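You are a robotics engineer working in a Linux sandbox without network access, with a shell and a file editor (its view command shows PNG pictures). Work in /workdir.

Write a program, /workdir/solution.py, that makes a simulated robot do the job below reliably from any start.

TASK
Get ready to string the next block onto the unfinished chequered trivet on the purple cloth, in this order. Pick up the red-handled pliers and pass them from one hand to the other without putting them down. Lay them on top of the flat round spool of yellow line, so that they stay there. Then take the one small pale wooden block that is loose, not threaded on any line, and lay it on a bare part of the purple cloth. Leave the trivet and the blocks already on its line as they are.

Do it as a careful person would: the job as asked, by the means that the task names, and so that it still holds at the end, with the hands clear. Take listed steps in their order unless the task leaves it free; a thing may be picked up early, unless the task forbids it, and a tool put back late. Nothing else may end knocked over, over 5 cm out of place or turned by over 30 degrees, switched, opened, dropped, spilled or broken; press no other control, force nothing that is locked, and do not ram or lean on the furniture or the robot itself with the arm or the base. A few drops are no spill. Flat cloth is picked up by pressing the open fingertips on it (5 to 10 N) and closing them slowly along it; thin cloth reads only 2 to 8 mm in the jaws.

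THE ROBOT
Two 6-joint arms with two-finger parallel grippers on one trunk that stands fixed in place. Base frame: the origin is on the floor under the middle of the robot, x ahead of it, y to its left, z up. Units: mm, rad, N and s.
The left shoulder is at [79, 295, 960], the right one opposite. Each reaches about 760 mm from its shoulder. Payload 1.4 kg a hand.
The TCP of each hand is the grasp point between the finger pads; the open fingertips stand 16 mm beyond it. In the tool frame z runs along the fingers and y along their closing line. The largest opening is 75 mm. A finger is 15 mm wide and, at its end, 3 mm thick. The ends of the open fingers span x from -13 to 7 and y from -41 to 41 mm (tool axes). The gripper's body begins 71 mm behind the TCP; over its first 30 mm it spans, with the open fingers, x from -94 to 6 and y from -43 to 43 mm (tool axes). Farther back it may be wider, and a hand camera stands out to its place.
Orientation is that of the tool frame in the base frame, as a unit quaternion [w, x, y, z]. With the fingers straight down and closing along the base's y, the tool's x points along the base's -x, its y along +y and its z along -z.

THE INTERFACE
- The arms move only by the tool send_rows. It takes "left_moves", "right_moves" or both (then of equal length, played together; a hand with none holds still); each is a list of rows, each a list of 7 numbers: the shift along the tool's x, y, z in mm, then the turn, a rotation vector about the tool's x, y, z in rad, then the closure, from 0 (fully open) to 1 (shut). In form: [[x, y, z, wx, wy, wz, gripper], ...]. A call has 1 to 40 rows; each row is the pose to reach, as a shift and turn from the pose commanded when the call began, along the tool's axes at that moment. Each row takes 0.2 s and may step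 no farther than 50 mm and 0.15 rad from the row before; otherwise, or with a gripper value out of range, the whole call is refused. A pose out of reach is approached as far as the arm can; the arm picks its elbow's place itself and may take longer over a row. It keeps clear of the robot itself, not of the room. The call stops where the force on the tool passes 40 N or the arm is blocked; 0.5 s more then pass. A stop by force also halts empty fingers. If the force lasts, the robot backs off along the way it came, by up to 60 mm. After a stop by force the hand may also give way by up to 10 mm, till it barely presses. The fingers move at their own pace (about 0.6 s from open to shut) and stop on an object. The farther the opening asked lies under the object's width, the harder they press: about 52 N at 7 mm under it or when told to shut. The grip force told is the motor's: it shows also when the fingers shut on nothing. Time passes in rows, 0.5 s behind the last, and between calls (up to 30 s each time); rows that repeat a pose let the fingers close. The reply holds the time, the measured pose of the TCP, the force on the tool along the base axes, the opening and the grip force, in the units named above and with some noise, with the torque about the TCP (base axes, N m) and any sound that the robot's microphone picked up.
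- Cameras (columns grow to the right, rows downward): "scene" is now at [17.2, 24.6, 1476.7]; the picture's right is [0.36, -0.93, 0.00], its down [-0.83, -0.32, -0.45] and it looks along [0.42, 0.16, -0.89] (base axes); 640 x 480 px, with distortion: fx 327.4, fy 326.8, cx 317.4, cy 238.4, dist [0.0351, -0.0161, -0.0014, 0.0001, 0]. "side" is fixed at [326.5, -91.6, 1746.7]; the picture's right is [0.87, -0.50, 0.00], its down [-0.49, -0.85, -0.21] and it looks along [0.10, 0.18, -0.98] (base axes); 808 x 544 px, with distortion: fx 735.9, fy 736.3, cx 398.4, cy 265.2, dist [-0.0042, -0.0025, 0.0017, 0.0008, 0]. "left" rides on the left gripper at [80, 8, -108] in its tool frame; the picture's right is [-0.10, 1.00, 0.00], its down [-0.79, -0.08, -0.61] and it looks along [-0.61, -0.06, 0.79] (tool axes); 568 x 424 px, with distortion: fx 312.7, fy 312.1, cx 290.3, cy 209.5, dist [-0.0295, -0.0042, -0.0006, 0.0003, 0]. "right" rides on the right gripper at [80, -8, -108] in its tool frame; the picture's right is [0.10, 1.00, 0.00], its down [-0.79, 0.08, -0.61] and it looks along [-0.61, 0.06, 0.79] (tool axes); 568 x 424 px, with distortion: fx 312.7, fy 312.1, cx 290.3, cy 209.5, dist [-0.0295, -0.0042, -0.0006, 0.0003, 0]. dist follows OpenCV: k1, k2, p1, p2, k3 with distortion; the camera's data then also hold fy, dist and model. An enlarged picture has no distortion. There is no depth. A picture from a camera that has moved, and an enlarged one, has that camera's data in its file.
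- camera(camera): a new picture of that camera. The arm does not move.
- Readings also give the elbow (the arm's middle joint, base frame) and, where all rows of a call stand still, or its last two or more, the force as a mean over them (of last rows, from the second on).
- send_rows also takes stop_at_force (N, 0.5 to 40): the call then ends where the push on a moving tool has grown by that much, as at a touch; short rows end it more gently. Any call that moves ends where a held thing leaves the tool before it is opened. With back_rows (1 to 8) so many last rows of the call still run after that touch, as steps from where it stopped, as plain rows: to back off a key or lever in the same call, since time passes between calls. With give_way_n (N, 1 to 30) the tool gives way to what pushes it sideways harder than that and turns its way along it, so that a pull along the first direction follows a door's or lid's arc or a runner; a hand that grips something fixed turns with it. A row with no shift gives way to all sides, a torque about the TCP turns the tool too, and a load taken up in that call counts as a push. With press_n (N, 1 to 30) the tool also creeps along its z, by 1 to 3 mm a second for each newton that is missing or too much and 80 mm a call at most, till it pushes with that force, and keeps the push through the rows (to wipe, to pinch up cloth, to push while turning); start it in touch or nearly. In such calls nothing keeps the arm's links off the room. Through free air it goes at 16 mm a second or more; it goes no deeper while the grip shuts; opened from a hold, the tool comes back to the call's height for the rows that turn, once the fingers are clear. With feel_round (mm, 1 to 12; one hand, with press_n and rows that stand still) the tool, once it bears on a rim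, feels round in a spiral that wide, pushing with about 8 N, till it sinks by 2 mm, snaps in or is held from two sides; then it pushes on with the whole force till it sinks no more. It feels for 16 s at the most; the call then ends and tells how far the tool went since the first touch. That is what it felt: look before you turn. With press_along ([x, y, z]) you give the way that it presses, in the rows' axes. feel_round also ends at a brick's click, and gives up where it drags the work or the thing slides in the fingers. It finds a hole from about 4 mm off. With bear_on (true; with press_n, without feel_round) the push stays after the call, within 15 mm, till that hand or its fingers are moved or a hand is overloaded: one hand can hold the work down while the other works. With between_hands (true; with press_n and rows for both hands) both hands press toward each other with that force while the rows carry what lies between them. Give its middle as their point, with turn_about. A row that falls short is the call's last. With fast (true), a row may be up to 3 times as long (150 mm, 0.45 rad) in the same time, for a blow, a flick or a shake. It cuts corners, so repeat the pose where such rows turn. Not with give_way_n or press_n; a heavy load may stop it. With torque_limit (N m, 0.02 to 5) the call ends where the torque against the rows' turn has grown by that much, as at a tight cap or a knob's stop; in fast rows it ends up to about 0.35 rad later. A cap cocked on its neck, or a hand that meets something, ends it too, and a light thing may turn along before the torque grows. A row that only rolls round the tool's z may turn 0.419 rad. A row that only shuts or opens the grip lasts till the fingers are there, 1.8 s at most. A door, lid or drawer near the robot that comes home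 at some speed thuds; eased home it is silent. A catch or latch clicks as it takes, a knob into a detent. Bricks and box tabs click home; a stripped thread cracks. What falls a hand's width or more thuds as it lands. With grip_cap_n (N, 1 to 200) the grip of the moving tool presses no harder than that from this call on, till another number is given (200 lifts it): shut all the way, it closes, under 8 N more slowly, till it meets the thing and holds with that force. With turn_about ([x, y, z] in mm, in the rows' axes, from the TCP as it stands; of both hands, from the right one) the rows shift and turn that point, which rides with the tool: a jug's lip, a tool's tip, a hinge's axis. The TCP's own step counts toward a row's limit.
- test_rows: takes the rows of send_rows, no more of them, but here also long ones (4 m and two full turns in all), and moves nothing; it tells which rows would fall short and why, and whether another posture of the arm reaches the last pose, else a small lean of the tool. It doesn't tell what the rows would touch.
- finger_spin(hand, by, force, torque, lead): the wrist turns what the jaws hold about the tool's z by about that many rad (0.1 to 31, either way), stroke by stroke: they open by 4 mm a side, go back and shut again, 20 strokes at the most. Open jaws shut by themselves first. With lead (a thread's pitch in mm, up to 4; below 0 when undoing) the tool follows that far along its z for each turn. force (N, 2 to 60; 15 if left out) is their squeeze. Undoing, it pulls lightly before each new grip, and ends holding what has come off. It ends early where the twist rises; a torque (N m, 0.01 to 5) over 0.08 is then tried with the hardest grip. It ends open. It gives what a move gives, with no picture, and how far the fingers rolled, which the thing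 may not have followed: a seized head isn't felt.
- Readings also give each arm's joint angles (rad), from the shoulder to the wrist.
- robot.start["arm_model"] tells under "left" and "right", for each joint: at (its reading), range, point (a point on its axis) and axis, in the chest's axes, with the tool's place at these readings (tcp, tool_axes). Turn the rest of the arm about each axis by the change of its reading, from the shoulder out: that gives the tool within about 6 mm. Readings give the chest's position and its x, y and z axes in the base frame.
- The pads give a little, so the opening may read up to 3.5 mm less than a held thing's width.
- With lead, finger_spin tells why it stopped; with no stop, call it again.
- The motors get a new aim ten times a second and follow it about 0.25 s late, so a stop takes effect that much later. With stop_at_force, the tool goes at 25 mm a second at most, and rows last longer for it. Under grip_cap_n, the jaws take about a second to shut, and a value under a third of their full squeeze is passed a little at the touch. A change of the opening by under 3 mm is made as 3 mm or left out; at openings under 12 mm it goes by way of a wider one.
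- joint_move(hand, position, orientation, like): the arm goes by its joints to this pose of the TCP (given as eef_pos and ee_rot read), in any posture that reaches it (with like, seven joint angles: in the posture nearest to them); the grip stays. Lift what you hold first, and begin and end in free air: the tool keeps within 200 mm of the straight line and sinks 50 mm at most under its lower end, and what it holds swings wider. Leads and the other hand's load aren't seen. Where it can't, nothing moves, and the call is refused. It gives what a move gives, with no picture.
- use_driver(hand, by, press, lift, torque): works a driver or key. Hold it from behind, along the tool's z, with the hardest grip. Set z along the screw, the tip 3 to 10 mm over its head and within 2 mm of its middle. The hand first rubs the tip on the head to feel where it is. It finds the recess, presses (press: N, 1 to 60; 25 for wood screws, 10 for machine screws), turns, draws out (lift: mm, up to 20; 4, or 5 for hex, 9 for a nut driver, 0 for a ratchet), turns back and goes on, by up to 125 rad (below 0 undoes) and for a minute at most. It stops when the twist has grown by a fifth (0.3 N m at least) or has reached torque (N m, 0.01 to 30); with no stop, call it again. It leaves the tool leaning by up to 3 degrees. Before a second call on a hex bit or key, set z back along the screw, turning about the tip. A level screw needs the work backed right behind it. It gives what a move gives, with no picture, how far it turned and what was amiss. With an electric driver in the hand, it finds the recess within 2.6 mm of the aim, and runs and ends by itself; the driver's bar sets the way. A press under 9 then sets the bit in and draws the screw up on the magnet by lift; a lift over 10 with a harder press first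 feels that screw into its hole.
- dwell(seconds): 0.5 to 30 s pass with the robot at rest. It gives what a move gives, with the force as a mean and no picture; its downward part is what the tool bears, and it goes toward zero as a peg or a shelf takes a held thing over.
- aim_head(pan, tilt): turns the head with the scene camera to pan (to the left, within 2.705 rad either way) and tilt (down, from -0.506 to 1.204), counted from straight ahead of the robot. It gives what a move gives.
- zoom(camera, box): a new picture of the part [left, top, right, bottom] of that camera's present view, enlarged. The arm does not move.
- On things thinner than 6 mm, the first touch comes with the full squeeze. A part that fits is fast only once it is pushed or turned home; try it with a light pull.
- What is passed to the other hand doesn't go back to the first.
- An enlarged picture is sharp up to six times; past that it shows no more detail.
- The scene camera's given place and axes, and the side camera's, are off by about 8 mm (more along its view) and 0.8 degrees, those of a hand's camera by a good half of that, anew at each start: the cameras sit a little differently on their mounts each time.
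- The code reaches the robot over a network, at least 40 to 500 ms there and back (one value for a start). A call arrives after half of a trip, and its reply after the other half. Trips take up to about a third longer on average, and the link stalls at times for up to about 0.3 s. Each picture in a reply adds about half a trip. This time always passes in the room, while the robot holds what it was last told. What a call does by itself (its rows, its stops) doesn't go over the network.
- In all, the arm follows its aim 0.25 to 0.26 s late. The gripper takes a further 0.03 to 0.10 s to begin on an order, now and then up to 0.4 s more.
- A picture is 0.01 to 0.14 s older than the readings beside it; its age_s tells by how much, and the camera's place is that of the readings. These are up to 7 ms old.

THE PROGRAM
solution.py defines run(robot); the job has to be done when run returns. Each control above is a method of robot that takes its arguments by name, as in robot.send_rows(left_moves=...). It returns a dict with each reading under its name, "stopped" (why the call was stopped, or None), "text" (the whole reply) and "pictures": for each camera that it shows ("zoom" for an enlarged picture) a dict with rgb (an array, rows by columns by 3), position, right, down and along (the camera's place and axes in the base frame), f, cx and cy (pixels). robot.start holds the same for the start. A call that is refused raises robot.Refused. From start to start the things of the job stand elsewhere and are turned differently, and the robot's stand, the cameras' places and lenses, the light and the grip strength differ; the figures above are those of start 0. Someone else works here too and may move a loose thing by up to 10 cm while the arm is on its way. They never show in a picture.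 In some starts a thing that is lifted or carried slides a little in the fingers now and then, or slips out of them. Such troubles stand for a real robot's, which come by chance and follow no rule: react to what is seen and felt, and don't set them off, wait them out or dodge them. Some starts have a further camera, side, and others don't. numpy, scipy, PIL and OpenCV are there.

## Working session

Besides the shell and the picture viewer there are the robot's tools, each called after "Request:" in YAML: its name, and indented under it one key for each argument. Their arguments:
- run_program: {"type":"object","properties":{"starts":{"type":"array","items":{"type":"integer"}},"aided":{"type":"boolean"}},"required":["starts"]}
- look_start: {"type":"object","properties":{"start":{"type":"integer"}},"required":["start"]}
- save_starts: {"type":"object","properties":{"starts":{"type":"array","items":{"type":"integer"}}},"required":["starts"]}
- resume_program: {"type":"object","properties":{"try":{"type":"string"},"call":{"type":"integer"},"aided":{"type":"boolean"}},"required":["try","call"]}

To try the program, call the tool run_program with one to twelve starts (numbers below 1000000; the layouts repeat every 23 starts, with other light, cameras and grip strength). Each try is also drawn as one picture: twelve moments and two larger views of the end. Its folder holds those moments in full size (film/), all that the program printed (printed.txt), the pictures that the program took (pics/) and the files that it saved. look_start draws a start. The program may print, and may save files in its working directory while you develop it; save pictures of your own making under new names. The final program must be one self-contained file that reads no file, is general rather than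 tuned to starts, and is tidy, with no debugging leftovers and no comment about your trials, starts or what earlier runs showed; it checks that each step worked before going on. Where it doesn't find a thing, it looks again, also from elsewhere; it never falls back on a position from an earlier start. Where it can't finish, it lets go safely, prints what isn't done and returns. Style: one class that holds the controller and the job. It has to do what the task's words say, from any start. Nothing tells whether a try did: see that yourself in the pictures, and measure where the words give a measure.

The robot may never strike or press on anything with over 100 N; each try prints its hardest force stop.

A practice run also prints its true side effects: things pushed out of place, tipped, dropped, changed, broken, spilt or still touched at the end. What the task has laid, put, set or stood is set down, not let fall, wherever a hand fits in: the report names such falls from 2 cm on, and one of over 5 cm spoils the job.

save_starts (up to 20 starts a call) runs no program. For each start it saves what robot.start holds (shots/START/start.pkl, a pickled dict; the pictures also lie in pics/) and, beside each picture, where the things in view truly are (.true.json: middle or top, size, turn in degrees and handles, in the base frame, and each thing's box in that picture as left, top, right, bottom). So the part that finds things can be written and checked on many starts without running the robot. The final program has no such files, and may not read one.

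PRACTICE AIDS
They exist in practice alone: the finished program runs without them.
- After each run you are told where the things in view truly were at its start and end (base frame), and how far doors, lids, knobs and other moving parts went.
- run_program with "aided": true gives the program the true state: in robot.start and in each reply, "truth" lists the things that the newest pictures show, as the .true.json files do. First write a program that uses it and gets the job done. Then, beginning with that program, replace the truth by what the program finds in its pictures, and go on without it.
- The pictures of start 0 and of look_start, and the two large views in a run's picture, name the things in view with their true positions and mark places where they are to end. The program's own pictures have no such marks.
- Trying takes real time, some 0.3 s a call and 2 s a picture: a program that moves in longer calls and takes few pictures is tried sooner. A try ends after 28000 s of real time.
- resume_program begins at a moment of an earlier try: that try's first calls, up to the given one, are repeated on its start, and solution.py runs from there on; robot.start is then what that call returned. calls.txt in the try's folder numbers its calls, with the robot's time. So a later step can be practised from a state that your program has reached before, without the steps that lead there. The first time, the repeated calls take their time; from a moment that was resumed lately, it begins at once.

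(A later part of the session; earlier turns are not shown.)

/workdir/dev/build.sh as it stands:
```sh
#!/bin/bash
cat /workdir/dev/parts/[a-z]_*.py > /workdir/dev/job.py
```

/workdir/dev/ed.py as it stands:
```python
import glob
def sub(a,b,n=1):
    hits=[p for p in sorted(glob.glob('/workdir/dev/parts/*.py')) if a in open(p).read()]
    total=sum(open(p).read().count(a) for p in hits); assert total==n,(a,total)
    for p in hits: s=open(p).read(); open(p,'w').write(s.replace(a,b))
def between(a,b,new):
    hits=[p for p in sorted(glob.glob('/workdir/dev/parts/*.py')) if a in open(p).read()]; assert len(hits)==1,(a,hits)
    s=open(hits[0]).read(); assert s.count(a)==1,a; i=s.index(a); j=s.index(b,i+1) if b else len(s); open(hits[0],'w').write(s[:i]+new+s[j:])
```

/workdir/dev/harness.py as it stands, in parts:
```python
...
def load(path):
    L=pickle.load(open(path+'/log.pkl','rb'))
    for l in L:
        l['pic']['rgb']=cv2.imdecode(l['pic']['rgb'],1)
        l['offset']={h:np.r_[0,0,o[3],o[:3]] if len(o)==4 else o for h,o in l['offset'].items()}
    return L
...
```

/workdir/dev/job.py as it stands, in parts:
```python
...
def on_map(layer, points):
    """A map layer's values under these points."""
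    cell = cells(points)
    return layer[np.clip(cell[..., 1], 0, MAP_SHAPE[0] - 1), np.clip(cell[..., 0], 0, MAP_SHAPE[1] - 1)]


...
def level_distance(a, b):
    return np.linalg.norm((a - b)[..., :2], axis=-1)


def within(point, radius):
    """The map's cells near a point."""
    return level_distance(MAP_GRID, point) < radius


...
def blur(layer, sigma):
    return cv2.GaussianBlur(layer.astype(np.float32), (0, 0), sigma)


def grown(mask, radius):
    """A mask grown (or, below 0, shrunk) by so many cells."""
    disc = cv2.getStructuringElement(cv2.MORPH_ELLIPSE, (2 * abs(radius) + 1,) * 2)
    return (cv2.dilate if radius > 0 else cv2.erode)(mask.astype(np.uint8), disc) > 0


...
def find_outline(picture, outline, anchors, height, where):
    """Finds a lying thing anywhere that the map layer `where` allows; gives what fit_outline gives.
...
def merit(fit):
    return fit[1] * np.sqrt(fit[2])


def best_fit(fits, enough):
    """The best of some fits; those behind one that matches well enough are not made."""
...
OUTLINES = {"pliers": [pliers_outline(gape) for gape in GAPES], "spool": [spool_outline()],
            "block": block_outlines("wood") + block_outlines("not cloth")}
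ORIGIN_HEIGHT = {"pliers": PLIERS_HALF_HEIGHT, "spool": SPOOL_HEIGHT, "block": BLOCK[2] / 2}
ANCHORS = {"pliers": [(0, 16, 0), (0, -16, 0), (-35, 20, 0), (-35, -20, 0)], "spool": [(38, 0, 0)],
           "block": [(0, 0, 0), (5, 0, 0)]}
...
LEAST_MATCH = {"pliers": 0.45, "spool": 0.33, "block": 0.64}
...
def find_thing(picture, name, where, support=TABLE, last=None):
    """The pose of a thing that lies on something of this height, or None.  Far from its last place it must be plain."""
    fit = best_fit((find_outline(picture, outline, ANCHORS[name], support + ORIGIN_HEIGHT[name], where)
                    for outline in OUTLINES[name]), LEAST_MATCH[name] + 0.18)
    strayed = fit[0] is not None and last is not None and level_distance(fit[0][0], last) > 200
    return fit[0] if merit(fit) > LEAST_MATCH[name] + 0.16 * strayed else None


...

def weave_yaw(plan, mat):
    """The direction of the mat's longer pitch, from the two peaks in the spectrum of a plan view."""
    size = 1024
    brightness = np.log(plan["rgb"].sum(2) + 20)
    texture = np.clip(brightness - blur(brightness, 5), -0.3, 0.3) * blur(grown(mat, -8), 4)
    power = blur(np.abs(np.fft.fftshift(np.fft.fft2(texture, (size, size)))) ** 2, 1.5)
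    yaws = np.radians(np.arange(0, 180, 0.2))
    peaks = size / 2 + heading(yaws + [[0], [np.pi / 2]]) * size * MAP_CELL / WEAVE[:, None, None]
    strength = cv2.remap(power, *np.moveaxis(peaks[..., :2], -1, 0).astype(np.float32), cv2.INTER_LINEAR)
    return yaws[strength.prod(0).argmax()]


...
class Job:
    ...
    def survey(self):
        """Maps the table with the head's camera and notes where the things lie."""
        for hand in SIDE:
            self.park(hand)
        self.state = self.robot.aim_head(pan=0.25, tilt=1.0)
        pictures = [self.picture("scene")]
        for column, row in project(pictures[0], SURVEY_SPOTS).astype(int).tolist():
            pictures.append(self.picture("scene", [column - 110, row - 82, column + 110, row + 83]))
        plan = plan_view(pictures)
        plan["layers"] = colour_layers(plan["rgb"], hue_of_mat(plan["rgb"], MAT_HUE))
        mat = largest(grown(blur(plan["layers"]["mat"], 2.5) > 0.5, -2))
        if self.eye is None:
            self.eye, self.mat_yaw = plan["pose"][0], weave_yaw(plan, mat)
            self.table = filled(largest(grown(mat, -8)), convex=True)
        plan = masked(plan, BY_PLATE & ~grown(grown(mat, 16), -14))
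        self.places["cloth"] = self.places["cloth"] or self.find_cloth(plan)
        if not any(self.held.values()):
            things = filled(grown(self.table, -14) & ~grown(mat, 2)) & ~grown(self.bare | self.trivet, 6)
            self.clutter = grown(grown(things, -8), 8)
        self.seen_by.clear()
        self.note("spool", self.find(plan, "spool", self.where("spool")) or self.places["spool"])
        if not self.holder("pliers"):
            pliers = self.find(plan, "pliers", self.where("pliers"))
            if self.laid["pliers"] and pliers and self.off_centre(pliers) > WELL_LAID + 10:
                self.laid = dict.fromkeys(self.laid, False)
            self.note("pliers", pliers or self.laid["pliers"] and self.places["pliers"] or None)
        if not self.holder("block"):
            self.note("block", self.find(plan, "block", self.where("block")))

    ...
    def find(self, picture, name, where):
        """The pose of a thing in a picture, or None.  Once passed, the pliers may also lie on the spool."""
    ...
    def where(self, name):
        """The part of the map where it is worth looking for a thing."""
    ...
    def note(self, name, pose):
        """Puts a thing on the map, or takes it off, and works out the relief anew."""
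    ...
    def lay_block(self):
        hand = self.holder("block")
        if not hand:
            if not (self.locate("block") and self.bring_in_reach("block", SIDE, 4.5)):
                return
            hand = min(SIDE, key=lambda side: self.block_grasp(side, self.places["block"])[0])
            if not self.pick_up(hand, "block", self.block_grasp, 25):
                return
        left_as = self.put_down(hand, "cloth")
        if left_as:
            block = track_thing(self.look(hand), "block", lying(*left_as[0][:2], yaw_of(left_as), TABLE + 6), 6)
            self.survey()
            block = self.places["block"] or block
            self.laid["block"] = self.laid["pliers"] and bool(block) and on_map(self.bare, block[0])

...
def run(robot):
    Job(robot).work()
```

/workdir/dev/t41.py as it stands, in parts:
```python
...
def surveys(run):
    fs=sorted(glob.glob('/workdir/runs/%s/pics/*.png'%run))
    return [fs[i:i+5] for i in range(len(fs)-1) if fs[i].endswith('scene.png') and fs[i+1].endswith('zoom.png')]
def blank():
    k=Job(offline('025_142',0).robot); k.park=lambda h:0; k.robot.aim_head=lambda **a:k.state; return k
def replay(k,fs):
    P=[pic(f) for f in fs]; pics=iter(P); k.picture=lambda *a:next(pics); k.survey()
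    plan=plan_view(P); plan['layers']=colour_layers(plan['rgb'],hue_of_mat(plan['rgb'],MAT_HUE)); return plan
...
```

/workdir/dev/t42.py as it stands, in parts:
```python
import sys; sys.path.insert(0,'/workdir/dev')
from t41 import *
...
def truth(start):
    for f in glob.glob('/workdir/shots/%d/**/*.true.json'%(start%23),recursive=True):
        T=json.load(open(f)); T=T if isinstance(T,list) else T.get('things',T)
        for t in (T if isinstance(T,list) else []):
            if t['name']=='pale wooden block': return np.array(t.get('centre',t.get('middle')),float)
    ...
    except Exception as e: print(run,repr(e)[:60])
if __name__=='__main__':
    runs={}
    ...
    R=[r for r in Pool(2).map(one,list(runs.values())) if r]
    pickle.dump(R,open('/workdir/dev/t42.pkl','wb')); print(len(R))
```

```bash
cd /workdir && python - <<'E'
import sys; sys.path.insert(0,'/workdir/dev')
from ed import *
sub('''    fit = best_fit((find_outline(picture, outline, ANCHORS[name], support + ORIGIN_HEIGHT[name], where)
                    for outline in OUTLINES[name]), LEAST_MATCH[name] + 0.18)
    strayed = fit[0] is not None and last is not None and level_distance(fit[0][0], last) > 200
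    return fit[0] if merit(fit) > LEAST_MATCH[name] + 0.16 * strayed else None
''','''    def judged(outline):
        pose, match, share = find_outline(picture, outline, ANCHORS[name], support + ORIGIN_HEIGHT[name], where)
        strayed = pose is not None and last is not None and level_distance(pose[0], last) > 200
        return pose, match - 0.16 * strayed, share

    fit = best_fit(map(judged, OUTLINES[name]), LEAST_MATCH[name] + 0.18)
    return fit[0] if merit(fit) > LEAST_MATCH[name] else None
''')
sub('''def weave_yaw(plan, mat):''','''def pale_spots(plan):
    """Where a plan shows something far lighter than its surroundings, as the block is and no tile of the mat."""
    green = plan["rgb"][..., 1]
    return grown(blur(green, 2) > 1.8 * cv2.medianBlur(green.astype(np.uint8), 41), 4)


def weave_yaw(plan, mat):''')
sub('''self.find(plan, "block", self.where("block")))''','''self.find(plan, "block", self.where("block") & pale_spots(plan)))''')
sub('''TABLE + 6), 6)
            self.survey()
''','''TABLE + 6), 6)
            self.note("block", block)
            self.survey()
''')
E
dev/build.sh; awk 'length>120{print FILENAME": "FNR}' dev/parts/*.py
cat > dev/t45.py <<'E'
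import sys; sys.path.insert(0,'/workdir/dev')
from t42 import *
def two(run):
    S=surveys(run); t=truth(int(run.split('start')[1])); k=blank(); plan=replay(k,S[0]); a=k.places['block']
    ok=bool(a) and level_distance(a[0],t)<50
    green=plan['rgb'][...,1]; r=blur(green,2)/np.maximum(cv2.medianBlur(green.astype(np.uint8),41),1)
    r0=float(r[within(a[0],10)].max()) if a else 0
    other=find_thing(plan,'block',k.where('block')&pale_spots(plan)&~within(t,70))
    end=r1=None
    if len(S)>=3:
        k.taker='right'; k.last_known['block']=k.places['cloth'][0]; plan=replay(k,S[-1]); b=k.places['block']
        end=bool(b) and bool(on_map(k.bare,b[0]))
        green=plan['rgb'][...,1]; r=blur(green,2)/np.maximum(cv2.medianBlur(green.astype(np.uint8),41),1); r1=float(r[within(b[0],10)].max()) if b else 0
    return run,ok,r0,None if not other else other[0][:2].round().tolist(),end,r1
if __name__=='__main__':
    runs=[r['run'] for r in pickle.load(open('/workdir/dev/t42.pkl','rb')) if r['run'][:3]!='024']
    R=Pool(2).map(two,runs)
    print(len(R),'first wrong',[r[0] for r in R if not r[1]],'ratio',np.percentile([r[2] for r in R],[0,5,50]).round(2))
    print('false',[(r[0],r[3]) for r in R if r[3]]); print('end wrong',[r[0] for r in R if r[4] is False],'of',sum(r[4] is not None for r in R),np.percentile([r[5] for r in R if r[4]],[0,5,50]).round(2))
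E
OMP_NUM_THREADS=1 timeout 570 python dev/t45.py 2>&1 | tail -5 | cut -c1-1200
```

```text
88 first wrong [] ratio [2.54 2.69 2.88]
false [('014_start10', [673.0, -260.0]), ('017_start13', [693.0, -288.0]), ('015_start14', [632.0, -308.0]), ('019_start22', [709.0, -252.0]), ('020_start105', [485.0, -8.0]), ('022_start106', [642.0, -311.0]), ('021_start107', [483.0, -224.0]), ('023_start124', [801.0, 121.0]), ('025_start132', [793.0, -282.0]), ('025_start141', [645.0, 119.0]), ('026_start145', [752.0, -293.0]), ('026_start151', [694.0, -290.0]), ('026_start152', [633.0, -275.0]), ('026_start153', [493.0, -221.0]), ('027_start155', [826.0, -309.0]), ('027_start158', [572.0, -138.0])]
end wrong [] of 88 [2.78 3.01 3.19]
```

```bash
cd /workdir && for s in 161 163 164; do awk 'NR>10&&NR<32{printf "%s:%s:%s ", $1,$2,substr($4,1,4)}' runs/027_start$s/calls.txt; echo; done; sed -n '/    def send(/,/    def follow/p;/    def rise(/,/    def picture(/p' dev/job.py
```

```text
11:30.8:send 12:39.2:send 13:39.5:came 14:42.9:send 15:43.1:came 16:46.9:send 17:47.1:came 18:50.7:send 19:50.9:came 20:53.1:send 21:55.7:send 22:58.4:send 23:67.1:send 24:68.3:aim_ 25:68.5:came 26:68.9:zoom 27:69.2:zoom 28:69.6:zoom 29:70.0:zoom 30:83.7:send 31:92.4:send 
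11:27.5:send 12:33.0:send 13:37.4:send 14:37.4:came 15:39.2:send 16:42.9:send 17:42.9:came 18:45.8:send 19:45.8:came 20:49.4:send 21:49.5:came 22:53.1:send 23:53.1:came 24:55.3:send 25:58.6:send 26:62.0:send 27:67.5:send 28:72.1:send 29:73.2:aim_ 30:73.3:came 31:73.4:zoom 
11:31.1:send 12:38.6:send 13:39.0:came 14:42.3:send 15:42.7:came 16:46.7:send 17:47.1:came 18:51.1:send 19:51.5:came 20:53.9:send 21:57.3:send 22:59.8:send 23:67.2:send 24:68.6:aim_ 25:69.0:came 26:69.7:zoom 27:70.2:zoom 28:70.9:zoom 29:71.4:zoom 30:85.1:send 31:93.0:send 
    def send(self, hand, poses, **options):
        """Plays commanded poses as rows.  False if the call was stopped or fell short."""
        shifts, axes = compose(inverse(self.command[hand]), poses)
        rows = [np.zeros(6)]
        for goal in np.hstack([shifts, turn_of(axes)]):
            step = goal - rows[-1]
            parts = int(max(np.linalg.norm(step[:3]) / 48, np.linalg.norm(step[3:]) / 0.145)) + 1
            rows += list(np.linspace(rows[-1], goal, parts + 1)[1:])
        rows, closure = rows[:41], 1 - self.asked[hand] / FULL_OPENING
        moves = [[*map(float, row), closure] for row in rows[1:]]
        self.state = self.robot.send_rows(**{hand + "_moves": moves}, **options)
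        for side in SIDE:
            if self.held[side] and self.opening(side) < 2.5:
                self.last_known[self.held[side][0]], self.held[side] = self.pose(side)[0], None
        if self.state["stopped"]:
            self.command[hand], self.trim[hand] = self.reading(hand), np.zeros(6)
            return False
        reached, short = rows[-1], re.search(FELL_SHORT, self.state["text"])
        if short:
            reached, step = rows[int(short[1])], rows[int(short[1])] - rows[int(short[1]) - 1]
            sizes = np.linalg.norm(step.reshape(2, 3), axis=1) + [1, 0.01]
            missing = np.array([float(short[2]), float(short[3])]) / sizes
            reached = reached - min(missing.max(), 1) * step
        self.command[hand] = compose(self.command[hand], (reached[:3], turned(reached[3:])))
        return not short

    def follow(self, hand, path, pace, learn=True):
    def rise(self, hand):
        """Draws the hand back from the table, as far as it needs to and has room to."""
        distances = np.arange(0, 91, 10.0)
        poses = backed_off(self.pose(hand), distances)
        q, room = self.solve(hand, poses)
        gap = self.clearance(hand, q, self.opening(hand), self.held[hand])
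        goal = cheapest(short_of(gap, 50) + 10 * short_of(room, 1) + 2 * short_of(room, 8) + distances / 100, poses)[1]
        return np.linalg.norm(goal[0] - poses[0][0]) < 1 or self.line(hand, goal, pace=7)

    def park(self, hand):
        """Takes an empty hand out of the way of the other one and of the head's view."""
        position, yaw = PARKING[hand]
        if not self.held[hand] and np.linalg.norm(self.pose(hand)[0] - position) > 40:
            self.rise(hand)
            self.travel(hand, (position, pointing_down(yaw, 0.1)))

    def grip(self, hand, opening, force=200):
        """Sets the opening and waits for the fingers."""
        self.asked[hand] = float(np.clip(opening, 0, FULL_OPENING))
        position, axes = self.command[hand]
        self.send(hand, (position[None], axes[None]), grip_cap_n=force)

    # ------------------------------------------------------------------------------------------ the cameras

    def picture(self, camera, box=None):
```

```bash
cd /workdir && cp solution.py dev/job_v027.py && cat > solution.py <<'E'
def run(robot):
    s = robot.start
    print("stopped:", s["stopped"], "| opening", s["left_opening"], "| grip", s["left_grip_force"], "| pos", s["left_eef_pos"])
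    print(s["text"][:300])
E
```

```text
(no output)
```

Request:
resume_program:
  try: "027_start161"
  call: 21

```text
start 161: the program ran to its end; ended at 56 s after 0 calls; force stops 0; side effects: none; picture: runs/028_start161/film.png
truly, at the start (base frame, mm): pliers middle [269.0, 356.0, 768.0], turned -23.0 degrees; line spool middle [496.0, -91.0, 771.0], turned -9.0 degrees; pale wooden block middle [641.0, 28.0, 764.0], turned -134.0 degrees; microfibre cloth middle [491.0, 216.0, 761.0], its own corners [[456.0, 336.0, 762.0], [381.0, 153.0, 762.0], [527.0, 93.0, 762.0], [601.0, 282.0, 762.0]], 100% lying open; block pair middle [427.0, 191.0, 767.0], turned to -0.1 degrees (shut 0.0, open 16.0); block pair middle [434.0, 216.0, 767.0], turned to -0.1 degrees (shut 0.0, open 16.0); outer strung block middle [446.0, 160.0, 766.0], turned -3.0 degrees; working line middle [424.0, 116.0, 762.0]; inner strung block middle [452.0, 186.0, 766.0], turned -17.0 degrees; block pair middle [442.0, 241.0, 767.0], turned to -1.5 degrees (shut 0.0, open 16.0); block pair middle [459.0, 208.0, 766.0], turned to -0.1 degrees (shut 0.0, open 16.0); block pair middle [476.0, 176.0, 766.0], turned to -0.1 degrees (shut 0.0, open 16.0); block pair middle [466.0, 233.0, 766.0], turned to -0.8 degrees (shut 0.0, open 16.0); block pair middle [449.0, 265.0, 767.0], turned to 0.0 degrees (shut 0.0, open 16.0); block pair middle [484.0, 201.0, 766.0], turned to -0.1 degrees (shut 0.0, open 16.0); block pair middle [501.0, 169.0, 766.0], turned to -0.1 degrees (shut 0.0, open 16.0)
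truly, at the end (base frame, mm): pliers middle [273.0, 355.0, 768.0], turned -25.0 degrees; line spool middle [496.0, -91.0, 771.0], turned -9.0 degrees; pale wooden block middle [641.0, 28.0, 764.0], turned -134.0 degrees; microfibre cloth middle [491.0, 216.0, 761.0], its own corners [[456.0, 336.0, 762.0], [381.0, 153.0, 762.0], [527.0, 93.0, 762.0], [601.0, 282.0, 762.0]], 100% lying open; block pair middle [457.0, 290.0, 767.0], turned to 0.1 degrees (shut 0.0, open 16.0); block pair middle [449.0, 265.0, 767.0], turned to 0.0 degrees (shut 0.0, open 16.0); block pair middle [442.0, 241.0, 767.0], turned to -1.5 degrees (shut 0.0, open 16.0); block pair middle [434.0, 216.0, 767.0], turned to -0.1 degrees (shut 0.0, open 16.0); block pair middle [481.0, 283.0, 766.0], turned to 0.1 degrees (shut 0.0, open 16.0); block pair middle [474.0, 258.0, 766.0], turned to 0.0 degrees (shut 0.0, open 16.0); block pair middle [466.0, 233.0, 766.0], turned to -0.8 degrees (shut 0.0, open 16.0); block pair middle [427.0, 191.0, 767.0], turned to -0.1 degrees (shut 0.0, open 16.0); block pair middle [459.0, 208.0, 766.0], turned to -0.1 degrees (shut 0.0, open 16.0); block pair middle [506.0, 275.0, 766.0], turned to 0.1 degrees (shut 0.0, open 16.0); block pair middle [498.0, 250.0, 766.0], turned to 0.0 degrees (shut 0.0, open 16.0); inner strung block middle [452.0, 186.0, 766.0], turned -17.0 degrees
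truly, parts that move: block pair turns from 0 (shut) to 16 (open) degrees: -0.1 at the start, -0.1 to -0.1 on the way, -0.1 at the end; block pair turns from 0 (shut) to 16 (open) degrees: -0.1 at the start, -0.1 to -0.1 on the way, -0.1 at the end; block pair turns from 0 (shut) to 16 (open) degrees: -1.5 at the start, -1.5 to -1.5 on the way, -1.5 at the end; block pair turns from 0 (shut) to 16 (open) degrees: -0.1 at the start, -0.1 to -0.1 on the way, -0.1 at the end; block pair turns from 0 (shut) to 16 (open) degrees: -0.1 at the start, -0.1 to -0.1 on the way, -0.1 at the end; block pair turns from 0 (shut) to 16 (open) degrees: -0.8 at the start, -0.8 to -0.8 on the way, -0.8 at the end; block pair turns from 0 (shut) to 16 (open) degrees: 0 at the start, 0 to 0 on the way, 0 at the end; block pair turns from 0 (shut) to 16 (open) degrees: -0.1 at the start, -0.1 to -0.1 on the way, -0.1 at the end
stopped: stopped in row 7 (left hand): the held thing left the tool; the commanded pose is now the measured one | opening 0.0 | grip 38.1 | pos [318.9, 342.3, 803.5]
time: 55.7
left_eef_pos: [318.9, 342.3, 803.5]
left_ee_rot: [0.075, 0.189, 0.979, -0.002]
left_contact_force: [-0.6, 0.8, -0.4]
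left_ft_torque: [0.0, 0.01, 0.01]
left_opening: 0.0
left_grip_force: 38.1
left_joint angles: [-0.115, 0.227, 0.0, 2.321, 0.452, 1.522, -0.492]
left_elbow: [139.1, 309.0, 12
```

Request:
resume_program:
  try: "026_start152"
  call: 26

```text
start 152: the program ran to its end; ended at 63 s after 0 calls; force stops 0; side effects: none; picture: runs/029_start152/film.png
truly, at the start (base frame, mm): pliers middle [168.0, 451.0, 768.0], turned -97.0 degrees; line spool middle [407.0, -93.0, 771.0], turned -126.0 degrees; pale wooden block middle [551.0, 161.0, 764.0], turned -34.0 degrees; microfibre cloth middle [421.0, 216.0, 761.0], its own corners [[386.0, 336.0, 762.0], [310.0, 153.0, 762.0], [456.0, 93.0, 762.0], [530.0, 282.0, 762.0]], 100% lying open; threading needle middle [377.0, 34.0, 761.0], turned -35.0 degrees; working line middle [353.0, 116.0, 762.0]; spool line middle [453.0, -53.0, 764.0]; outer strung block middle [375.0, 160.0, 766.0], turned -3.0 degrees; block pair middle [356.0, 191.0, 767.0], turned to -0.1 degrees (shut 0.0, open 16.0); inner strung block middle [381.0, 186.0, 766.0], turned -17.0 degrees; block pair middle [405.0, 176.0, 766.0], turned to -0.1 degrees (shut 0.0, open 16.0); block pair middle [430.0, 169.0, 766.0], turned to -0.1 degrees (shut 0.0, open 16.0); block pair middle [386.0, 290.0, 767.0], turned to 0.1 degrees (shut 0.0, open 16.0); block pair middle [363.0, 216.0, 767.0], turned to -0.1 degrees (shut 0.0, open 16.0); block pair middle [455.0, 161.0, 767.0], turned to -0.1 degrees (shut 0.0, open 16.0); block pair middle [388.0, 208.0, 766.0], turned to -0.1 degrees (shut 0.0, open 16.0)
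truly, at the end (base frame, mm): pliers middle [245.0, 481.0, 768.0], turned -154.0 degrees; line spool middle [407.0, -93.0, 771.0], turned -126.0 degrees; pale wooden block middle [551.0, 161.0, 764.0], turned -34.0 degrees; microfibre cloth middle [421.0, 216.0, 761.0], its own corners [[386.0, 336.0, 762.0], [310.0, 153.0, 762.0], [456.0, 93.0, 762.0], [530.0, 282.0, 762.0]], 100% lying open; block pair middle [386.0, 290.0, 767.0], turned to 0.1 degrees (shut 0.0, open 16.0); block pair middle [411.0, 282.0, 766.0], turned to 0.1 degrees (shut 0.0, open 16.0); block pair middle [378.0, 265.0, 767.0], turned to 0.0 degrees (shut 0.0, open 16.0); block pair middle [403.0, 258.0, 766.0], turned to 0.0 degrees (shut 0.0, open 16.0); block pair middle [435.0, 275.0, 766.0], turned to 0.1 degrees (shut 0.0, open 16.0); block pair middle [371.0, 241.0, 767.0], turned to -1.5 degrees (shut 0.0, open 16.0); block pair middle [428.0, 250.0, 766.0], turned to 0.0 degrees (shut 0.0, open 16.0); block pair middle [396.0, 233.0, 766.0], turned to -0.8 degrees (shut 0.0, open 16.0); block pair middle [460.0, 268.0, 766.0], turned to 0.1 degrees (shut 0.0, open 16.0); block pair middle [363.0, 216.0, 767.0], turned to -0.1 degrees (shut 0.0, open 16.0); unfinished trivet middle [420.0, 226.0, 766.0], turned -107.0 degrees; block pair middle [452.0, 243.0, 766.0], turned to 0.0 degrees (shut 0.0, open 16.0)
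truly, parts that move: block pair turns from 0 (shut) to 16 (open) degrees: -0.1 at the start, -0.1 to -0.1 on the way, -0.1 at the end; block pair turns from 0 (shut) to 16 (open) degrees: -0.1 at the start, -0.1 to -0.1 on the way, -0.1 at the end; block pair turns from 0 (shut) to 16 (open) degrees: -0.1 at the start, -0.1 to -0.1 on the way, -0.1 at the end; block pair turns from 0 (shut) to 16 (open) degrees: 0.1 at the start, 0.1 to 0.1 on the way, 0.1 at the end; block pair turns from 0 (shut) to 16 (open) degrees: -0.1 at the start, -0.1 to -0.1 on the way, -0.1 at the end; block pair turns from 0 (shut) to 16 (open) degrees: -0.1 at the start, -0.1 to -0.1 on the way, -0.1 at the end; block pair turns from 0 (shut) to 16 (open) degrees: -0.1 at the start, -0.1 to -0.1 on the way, -0.1 at the end; block pair turns from 0 (shut) to 16 (open) degrees: 0 at the start, 0 to 0 on the way, 0 at the end
stopped: stopped in row 7 (left hand): the held thing left the tool; the commanded pose is now the measured one | opening 0.0 | grip 39.1 | pos [282.4, 502.2, 802.8]
time: 63.4
left_eef_pos: [282.4, 502.2, 802.8]
left_ee_rot: [-0.037, -0.239, 0.97, -0.006]
left_contact_force: [-1.1, 0.3, -0.5]
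left_ft_torque: [0.02, -0.02, -0.03]
left_opening: 0.0
left_grip_force: 39.1
left_joint angles: [-0.695, 0.541, 0.0, 1.894, 0.78, 1.593, -0.211]
left_elbow: [180.0, 400.1,
```

Request:
resume_program:
  try: "027_start163"
  call: 25

```text
start 163: the program ran to its end; ended at 59 s after 0 calls; force stops 0; side effects: none; picture: runs/030_start163/film.png
truly, at the start (base frame, mm): pliers middle [277.0, 325.0, 768.0], turned 122.0 degrees; line spool middle [589.0, -66.0, 771.0], turned -101.0 degrees; pale wooden block middle [643.0, 120.0, 764.0], turned -136.0 degrees; microfibre cloth middle [562.0, 216.0, 761.0], its own corners [[527.0, 336.0, 762.0], [452.0, 153.0, 762.0], [598.0, 93.0, 762.0], [672.0, 282.0, 762.0]], 100% lying open; block pair middle [497.0, 191.0, 767.0], turned to -0.0 degrees (shut 0.0, open 16.0); block pair middle [505.0, 216.0, 767.0], turned to -0.1 degrees (shut 0.0, open 16.0); block pair middle [512.0, 241.0, 767.0], turned to -1.5 degrees (shut 0.0, open 16.0); outer strung block middle [517.0, 160.0, 766.0], turned -3.0 degrees; working line middle [495.0, 116.0, 762.0]; inner strung block middle [523.0, 186.0, 766.0], turned -17.0 degrees; block pair middle [520.0, 265.0, 767.0], turned to 0.0 degrees (shut 0.0, open 16.0); block pair middle [530.0, 208.0, 766.0], turned to -0.1 degrees (shut 0.0, open 16.0); block pair middle [537.0, 233.0, 766.0], turned to -0.8 degrees (shut 0.0, open 16.0); block pair middle [527.0, 290.0, 767.0], turned to 0.1 degrees (shut 0.0, open 16.0); block pair middle [547.0, 176.0, 766.0], turned to -0.1 degrees (shut 0.0, open 16.0); block pair middle [545.0, 258.0, 766.0], turned to 0.0 degrees (shut 0.0, open 16.0)
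truly, at the end (base frame, mm): pliers middle [283.0, 325.0, 768.0], turned 121.0 degrees; line spool middle [589.0, -66.0, 771.0], turned -101.0 degrees; pale wooden block middle [643.0, 120.0, 764.0], turned -136.0 degrees; microfibre cloth middle [562.0, 216.0, 761.0], its own corners [[527.0, 336.0, 762.0], [452.0, 153.0, 762.0], [598.0, 93.0, 762.0], [672.0, 282.0, 762.0]], 100% lying open; block pair middle [505.0, 216.0, 767.0], turned to -0.1 degrees (shut 0.0, open 16.0); block pair middle [512.0, 241.0, 767.0], turned to -1.5 degrees (shut 0.0, open 16.0); block pair middle [497.0, 191.0, 767.0], turned to -0.0 degrees (shut 0.0, open 16.0); block pair middle [520.0, 265.0, 767.0], turned to 0.0 degrees (shut 0.0, open 16.0); block pair middle [527.0, 290.0, 767.0], turned to 0.1 degrees (shut 0.0, open 16.0); block pair middle [530.0, 208.0, 766.0], turned to -0.1 degrees (shut 0.0, open 16.0); block pair middle [537.0, 233.0, 766.0], turned to -0.8 degrees (shut 0.0, open 16.0); inner strung block middle [523.0, 186.0, 766.0], turned -17.0 degrees; block pair middle [545.0, 258.0, 766.0], turned to 0.0 degrees (shut 0.0, open 16.0); outer strung block middle [517.0, 160.0, 766.0], turned -3.0 degrees; block pair middle [552.0, 282.0, 766.0], turned to 0.1 degrees (shut 0.0, open 16.0); working line middle [495.0, 116.0, 762.0]
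truly, parts that move: block pair turns from 0 (shut) to 16 (open) degrees: -0 at the start, -0 to -0 on the way, -0 at the end; block pair turns from 0 (shut) to 16 (open) degrees: -0.1 at the start, -0.1 to -0.1 on the way, -0.1 at the end; block pair turns from 0 (shut) to 16 (open) degrees: -1.5 at the start, -1.5 to -1.5 on the way, -1.5 at the end; block pair turns from 0 (shut) to 16 (open) degrees: 0 at the start, 0 to 0 on the way, 0 at the end; block pair turns from 0 (shut) to 16 (open) degrees: -0.1 at the start, -0.1 to -0.1 on the way, -0.1 at the end; block pair turns from 0 (shut) to 16 (open) degrees: -0.8 at the start, -0.8 to -0.8 on the way, -0.8 at the end; block pair turns from 0 (shut) to 16 (open) degrees: 0.1 at the start, 0.1 to 0.1 on the way, 0.1 at the end; block pair turns from 0 (shut) to 16 (open) degrees: -0.1 at the start, -0.1 to -0.1 on the way, -0.1 at the end
stopped: stopped in row 11 (left hand): the held thing left the tool; the commanded pose is now the measured one | opening 0.0 | grip 45.6 | pos [299.7, 285.7, 822.6]
time: 58.6
left_eef_pos: [299.7, 285.7, 822.6]
left_ee_rot: [0.019, 0.861, -0.502, 0.074]
left_contact_force: [-0.2, -0.3, 0.4]
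left_ft_torque: [-0.02, -0.02, 0.0]
left_opening: 0.0
left_grip_force: 45.6
left_joint angles: [-0.204, -0.031, 0.0, 2.581, 0.508, 1.442, 1.887]
left_elbow: [71.0, 302.0, 1
```

Request:
resume_program:
  try: "027_start164"
  call: 21

```text
start 164: the program ran to its end; ended at 58 s after 0 calls; force stops 0; side effects: none; picture: runs/031_start164/film.png
truly, at the start (base frame, mm): pliers middle [271.0, 418.0, 768.0], turned 121.0 degrees; line spool middle [583.0, -72.0, 771.0], turned 70.0 degrees; pale wooden block middle [700.0, 93.0, 764.0], turned -146.0 degrees; microfibre cloth middle [562.0, 216.0, 761.0], its own corners [[527.0, 336.0, 762.0], [452.0, 153.0, 762.0], [598.0, 93.0, 762.0], [672.0, 282.0, 762.0]], 100% lying open; spool line middle [549.0, -123.0, 764.0]; threading needle middle [518.0, 34.0, 761.0], turned -35.0 degrees; block pair middle [497.0, 191.0, 767.0], turned to -0.1 degrees (shut 0.0, open 16.0); working line middle [495.0, 116.0, 762.0]; block pair middle [505.0, 216.0, 767.0], turned to -0.1 degrees (shut 0.0, open 16.0); outer strung block middle [517.0, 160.0, 766.0], turned -3.0 degrees; block pair middle [512.0, 241.0, 767.0], turned to -1.5 degrees (shut 0.0, open 16.0); inner strung block middle [523.0, 186.0, 766.0], turned -17.0 degrees; block pair middle [530.0, 208.0, 766.0], turned to -0.1 degrees (shut 0.0, open 16.0); block pair middle [520.0, 265.0, 767.0], turned to 0.0 degrees (shut 0.0, open 16.0); block pair middle [537.0, 233.0, 766.0], turned to -0.8 degrees (shut 0.0, open 16.0); block pair middle [547.0, 176.0, 766.0], turned to -0.1 degrees (shut 0.0, open 16.0)
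truly, at the end (base frame, mm): pliers middle [268.0, 425.0, 768.0], turned 121.0 degrees; line spool middle [583.0, -72.0, 771.0], turned 70.0 degrees; pale wooden block middle [700.0, 93.0, 764.0], turned -146.0 degrees; microfibre cloth middle [562.0, 216.0, 761.0], its own corners [[527.0, 336.0, 762.0], [452.0, 153.0, 762.0], [598.0, 93.0, 762.0], [672.0, 282.0, 762.0]], 100% lying open; block pair middle [527.0, 290.0, 767.0], turned to 0.1 degrees (shut 0.0, open 16.0); block pair middle [520.0, 265.0, 767.0], turned to 0.0 degrees (shut 0.0, open 16.0); block pair middle [512.0, 241.0, 767.0], turned to -1.5 degrees (shut 0.0, open 16.0); block pair middle [552.0, 282.0, 766.0], turned to 0.1 degrees (shut 0.0, open 16.0); block pair middle [505.0, 216.0, 767.0], turned to -0.1 degrees (shut 0.0, open 16.0); block pair middle [545.0, 258.0, 766.0], turned to 0.0 degrees (shut 0.0, open 16.0); block pair middle [497.0, 191.0, 767.0], turned to -0.1 degrees (shut 0.0, open 16.0); block pair middle [537.0, 233.0, 766.0], turned to -0.8 degrees (shut 0.0, open 16.0); block pair middle [530.0, 208.0, 766.0], turned to -0.1 degrees (shut 0.0, open 16.0); block pair middle [577.0, 275.0, 766.0], turned to 0.1 degrees (shut 0.0, open 16.0); block pair middle [569.0, 250.0, 766.0], turned to 0.0 degrees (shut 0.0, open 16.0); inner strung block middle [523.0, 186.0, 766.0], turned -17.0 degrees
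truly, parts that move: block pair turns from 0 (shut) to 16 (open) degrees: -0.1 at the start, -0.1 to -0.1 on the way, -0.1 at the end; block pair turns from 0 (shut) to 16 (open) degrees: -0.1 at the start, -0.1 to -0.1 on the way, -0.1 at the end; block pair turns from 0 (shut) to 16 (open) degrees: -1.5 at the start, -1.5 to -1.5 on the way, -1.5 at the end; block pair turns from 0 (shut) to 16 (open) degrees: -0.1 at the start, -0.1 to -0.1 on the way, -0.1 at the end; block pair turns from 0 (shut) to 16 (open) degrees: 0 at the start, 0 to 0 on the way, 0 at the end; block pair turns from 0 (shut) to 16 (open) degrees: -0.8 at the start, -0.8 to -0.8 on the way, -0.8 at the end; block pair turns from 0 (shut) to 16 (open) degrees: -0.1 at the start, -0.1 to -0.1 on the way, -0.1 at the end; block pair turns from 0 (shut) to 16 (open) degrees: -0.1 at the start, -0.1 to -0.1 on the way, -0.1 at the end
stopped: stopped in row 11 (left hand): the held thing left the tool; the commanded pose is now the measured one | opening 0.0 | grip 38.0 | pos [241.4, 466.7, 823.8]
time: 57.3
left_eef_pos: [241.4, 466.7, 823.8]
left_ee_rot: [-0.052, 0.875, -0.477, -0.064]
left_contact_force: [-0.1, 0.2, -0.2]
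left_ft_torque: [-0.02, 0.04, 0.03]
left_opening: 0.0
left_grip_force: 38.0
left_joint angles: [-0.813, 0.077, 0.0, 2.393, 0.604, 1.721, 1.323]
left_elbow: [87.9, 329.0,
```

```bash
cd /workdir && cp dev/job.py solution.py
```

```text
(no output)
```

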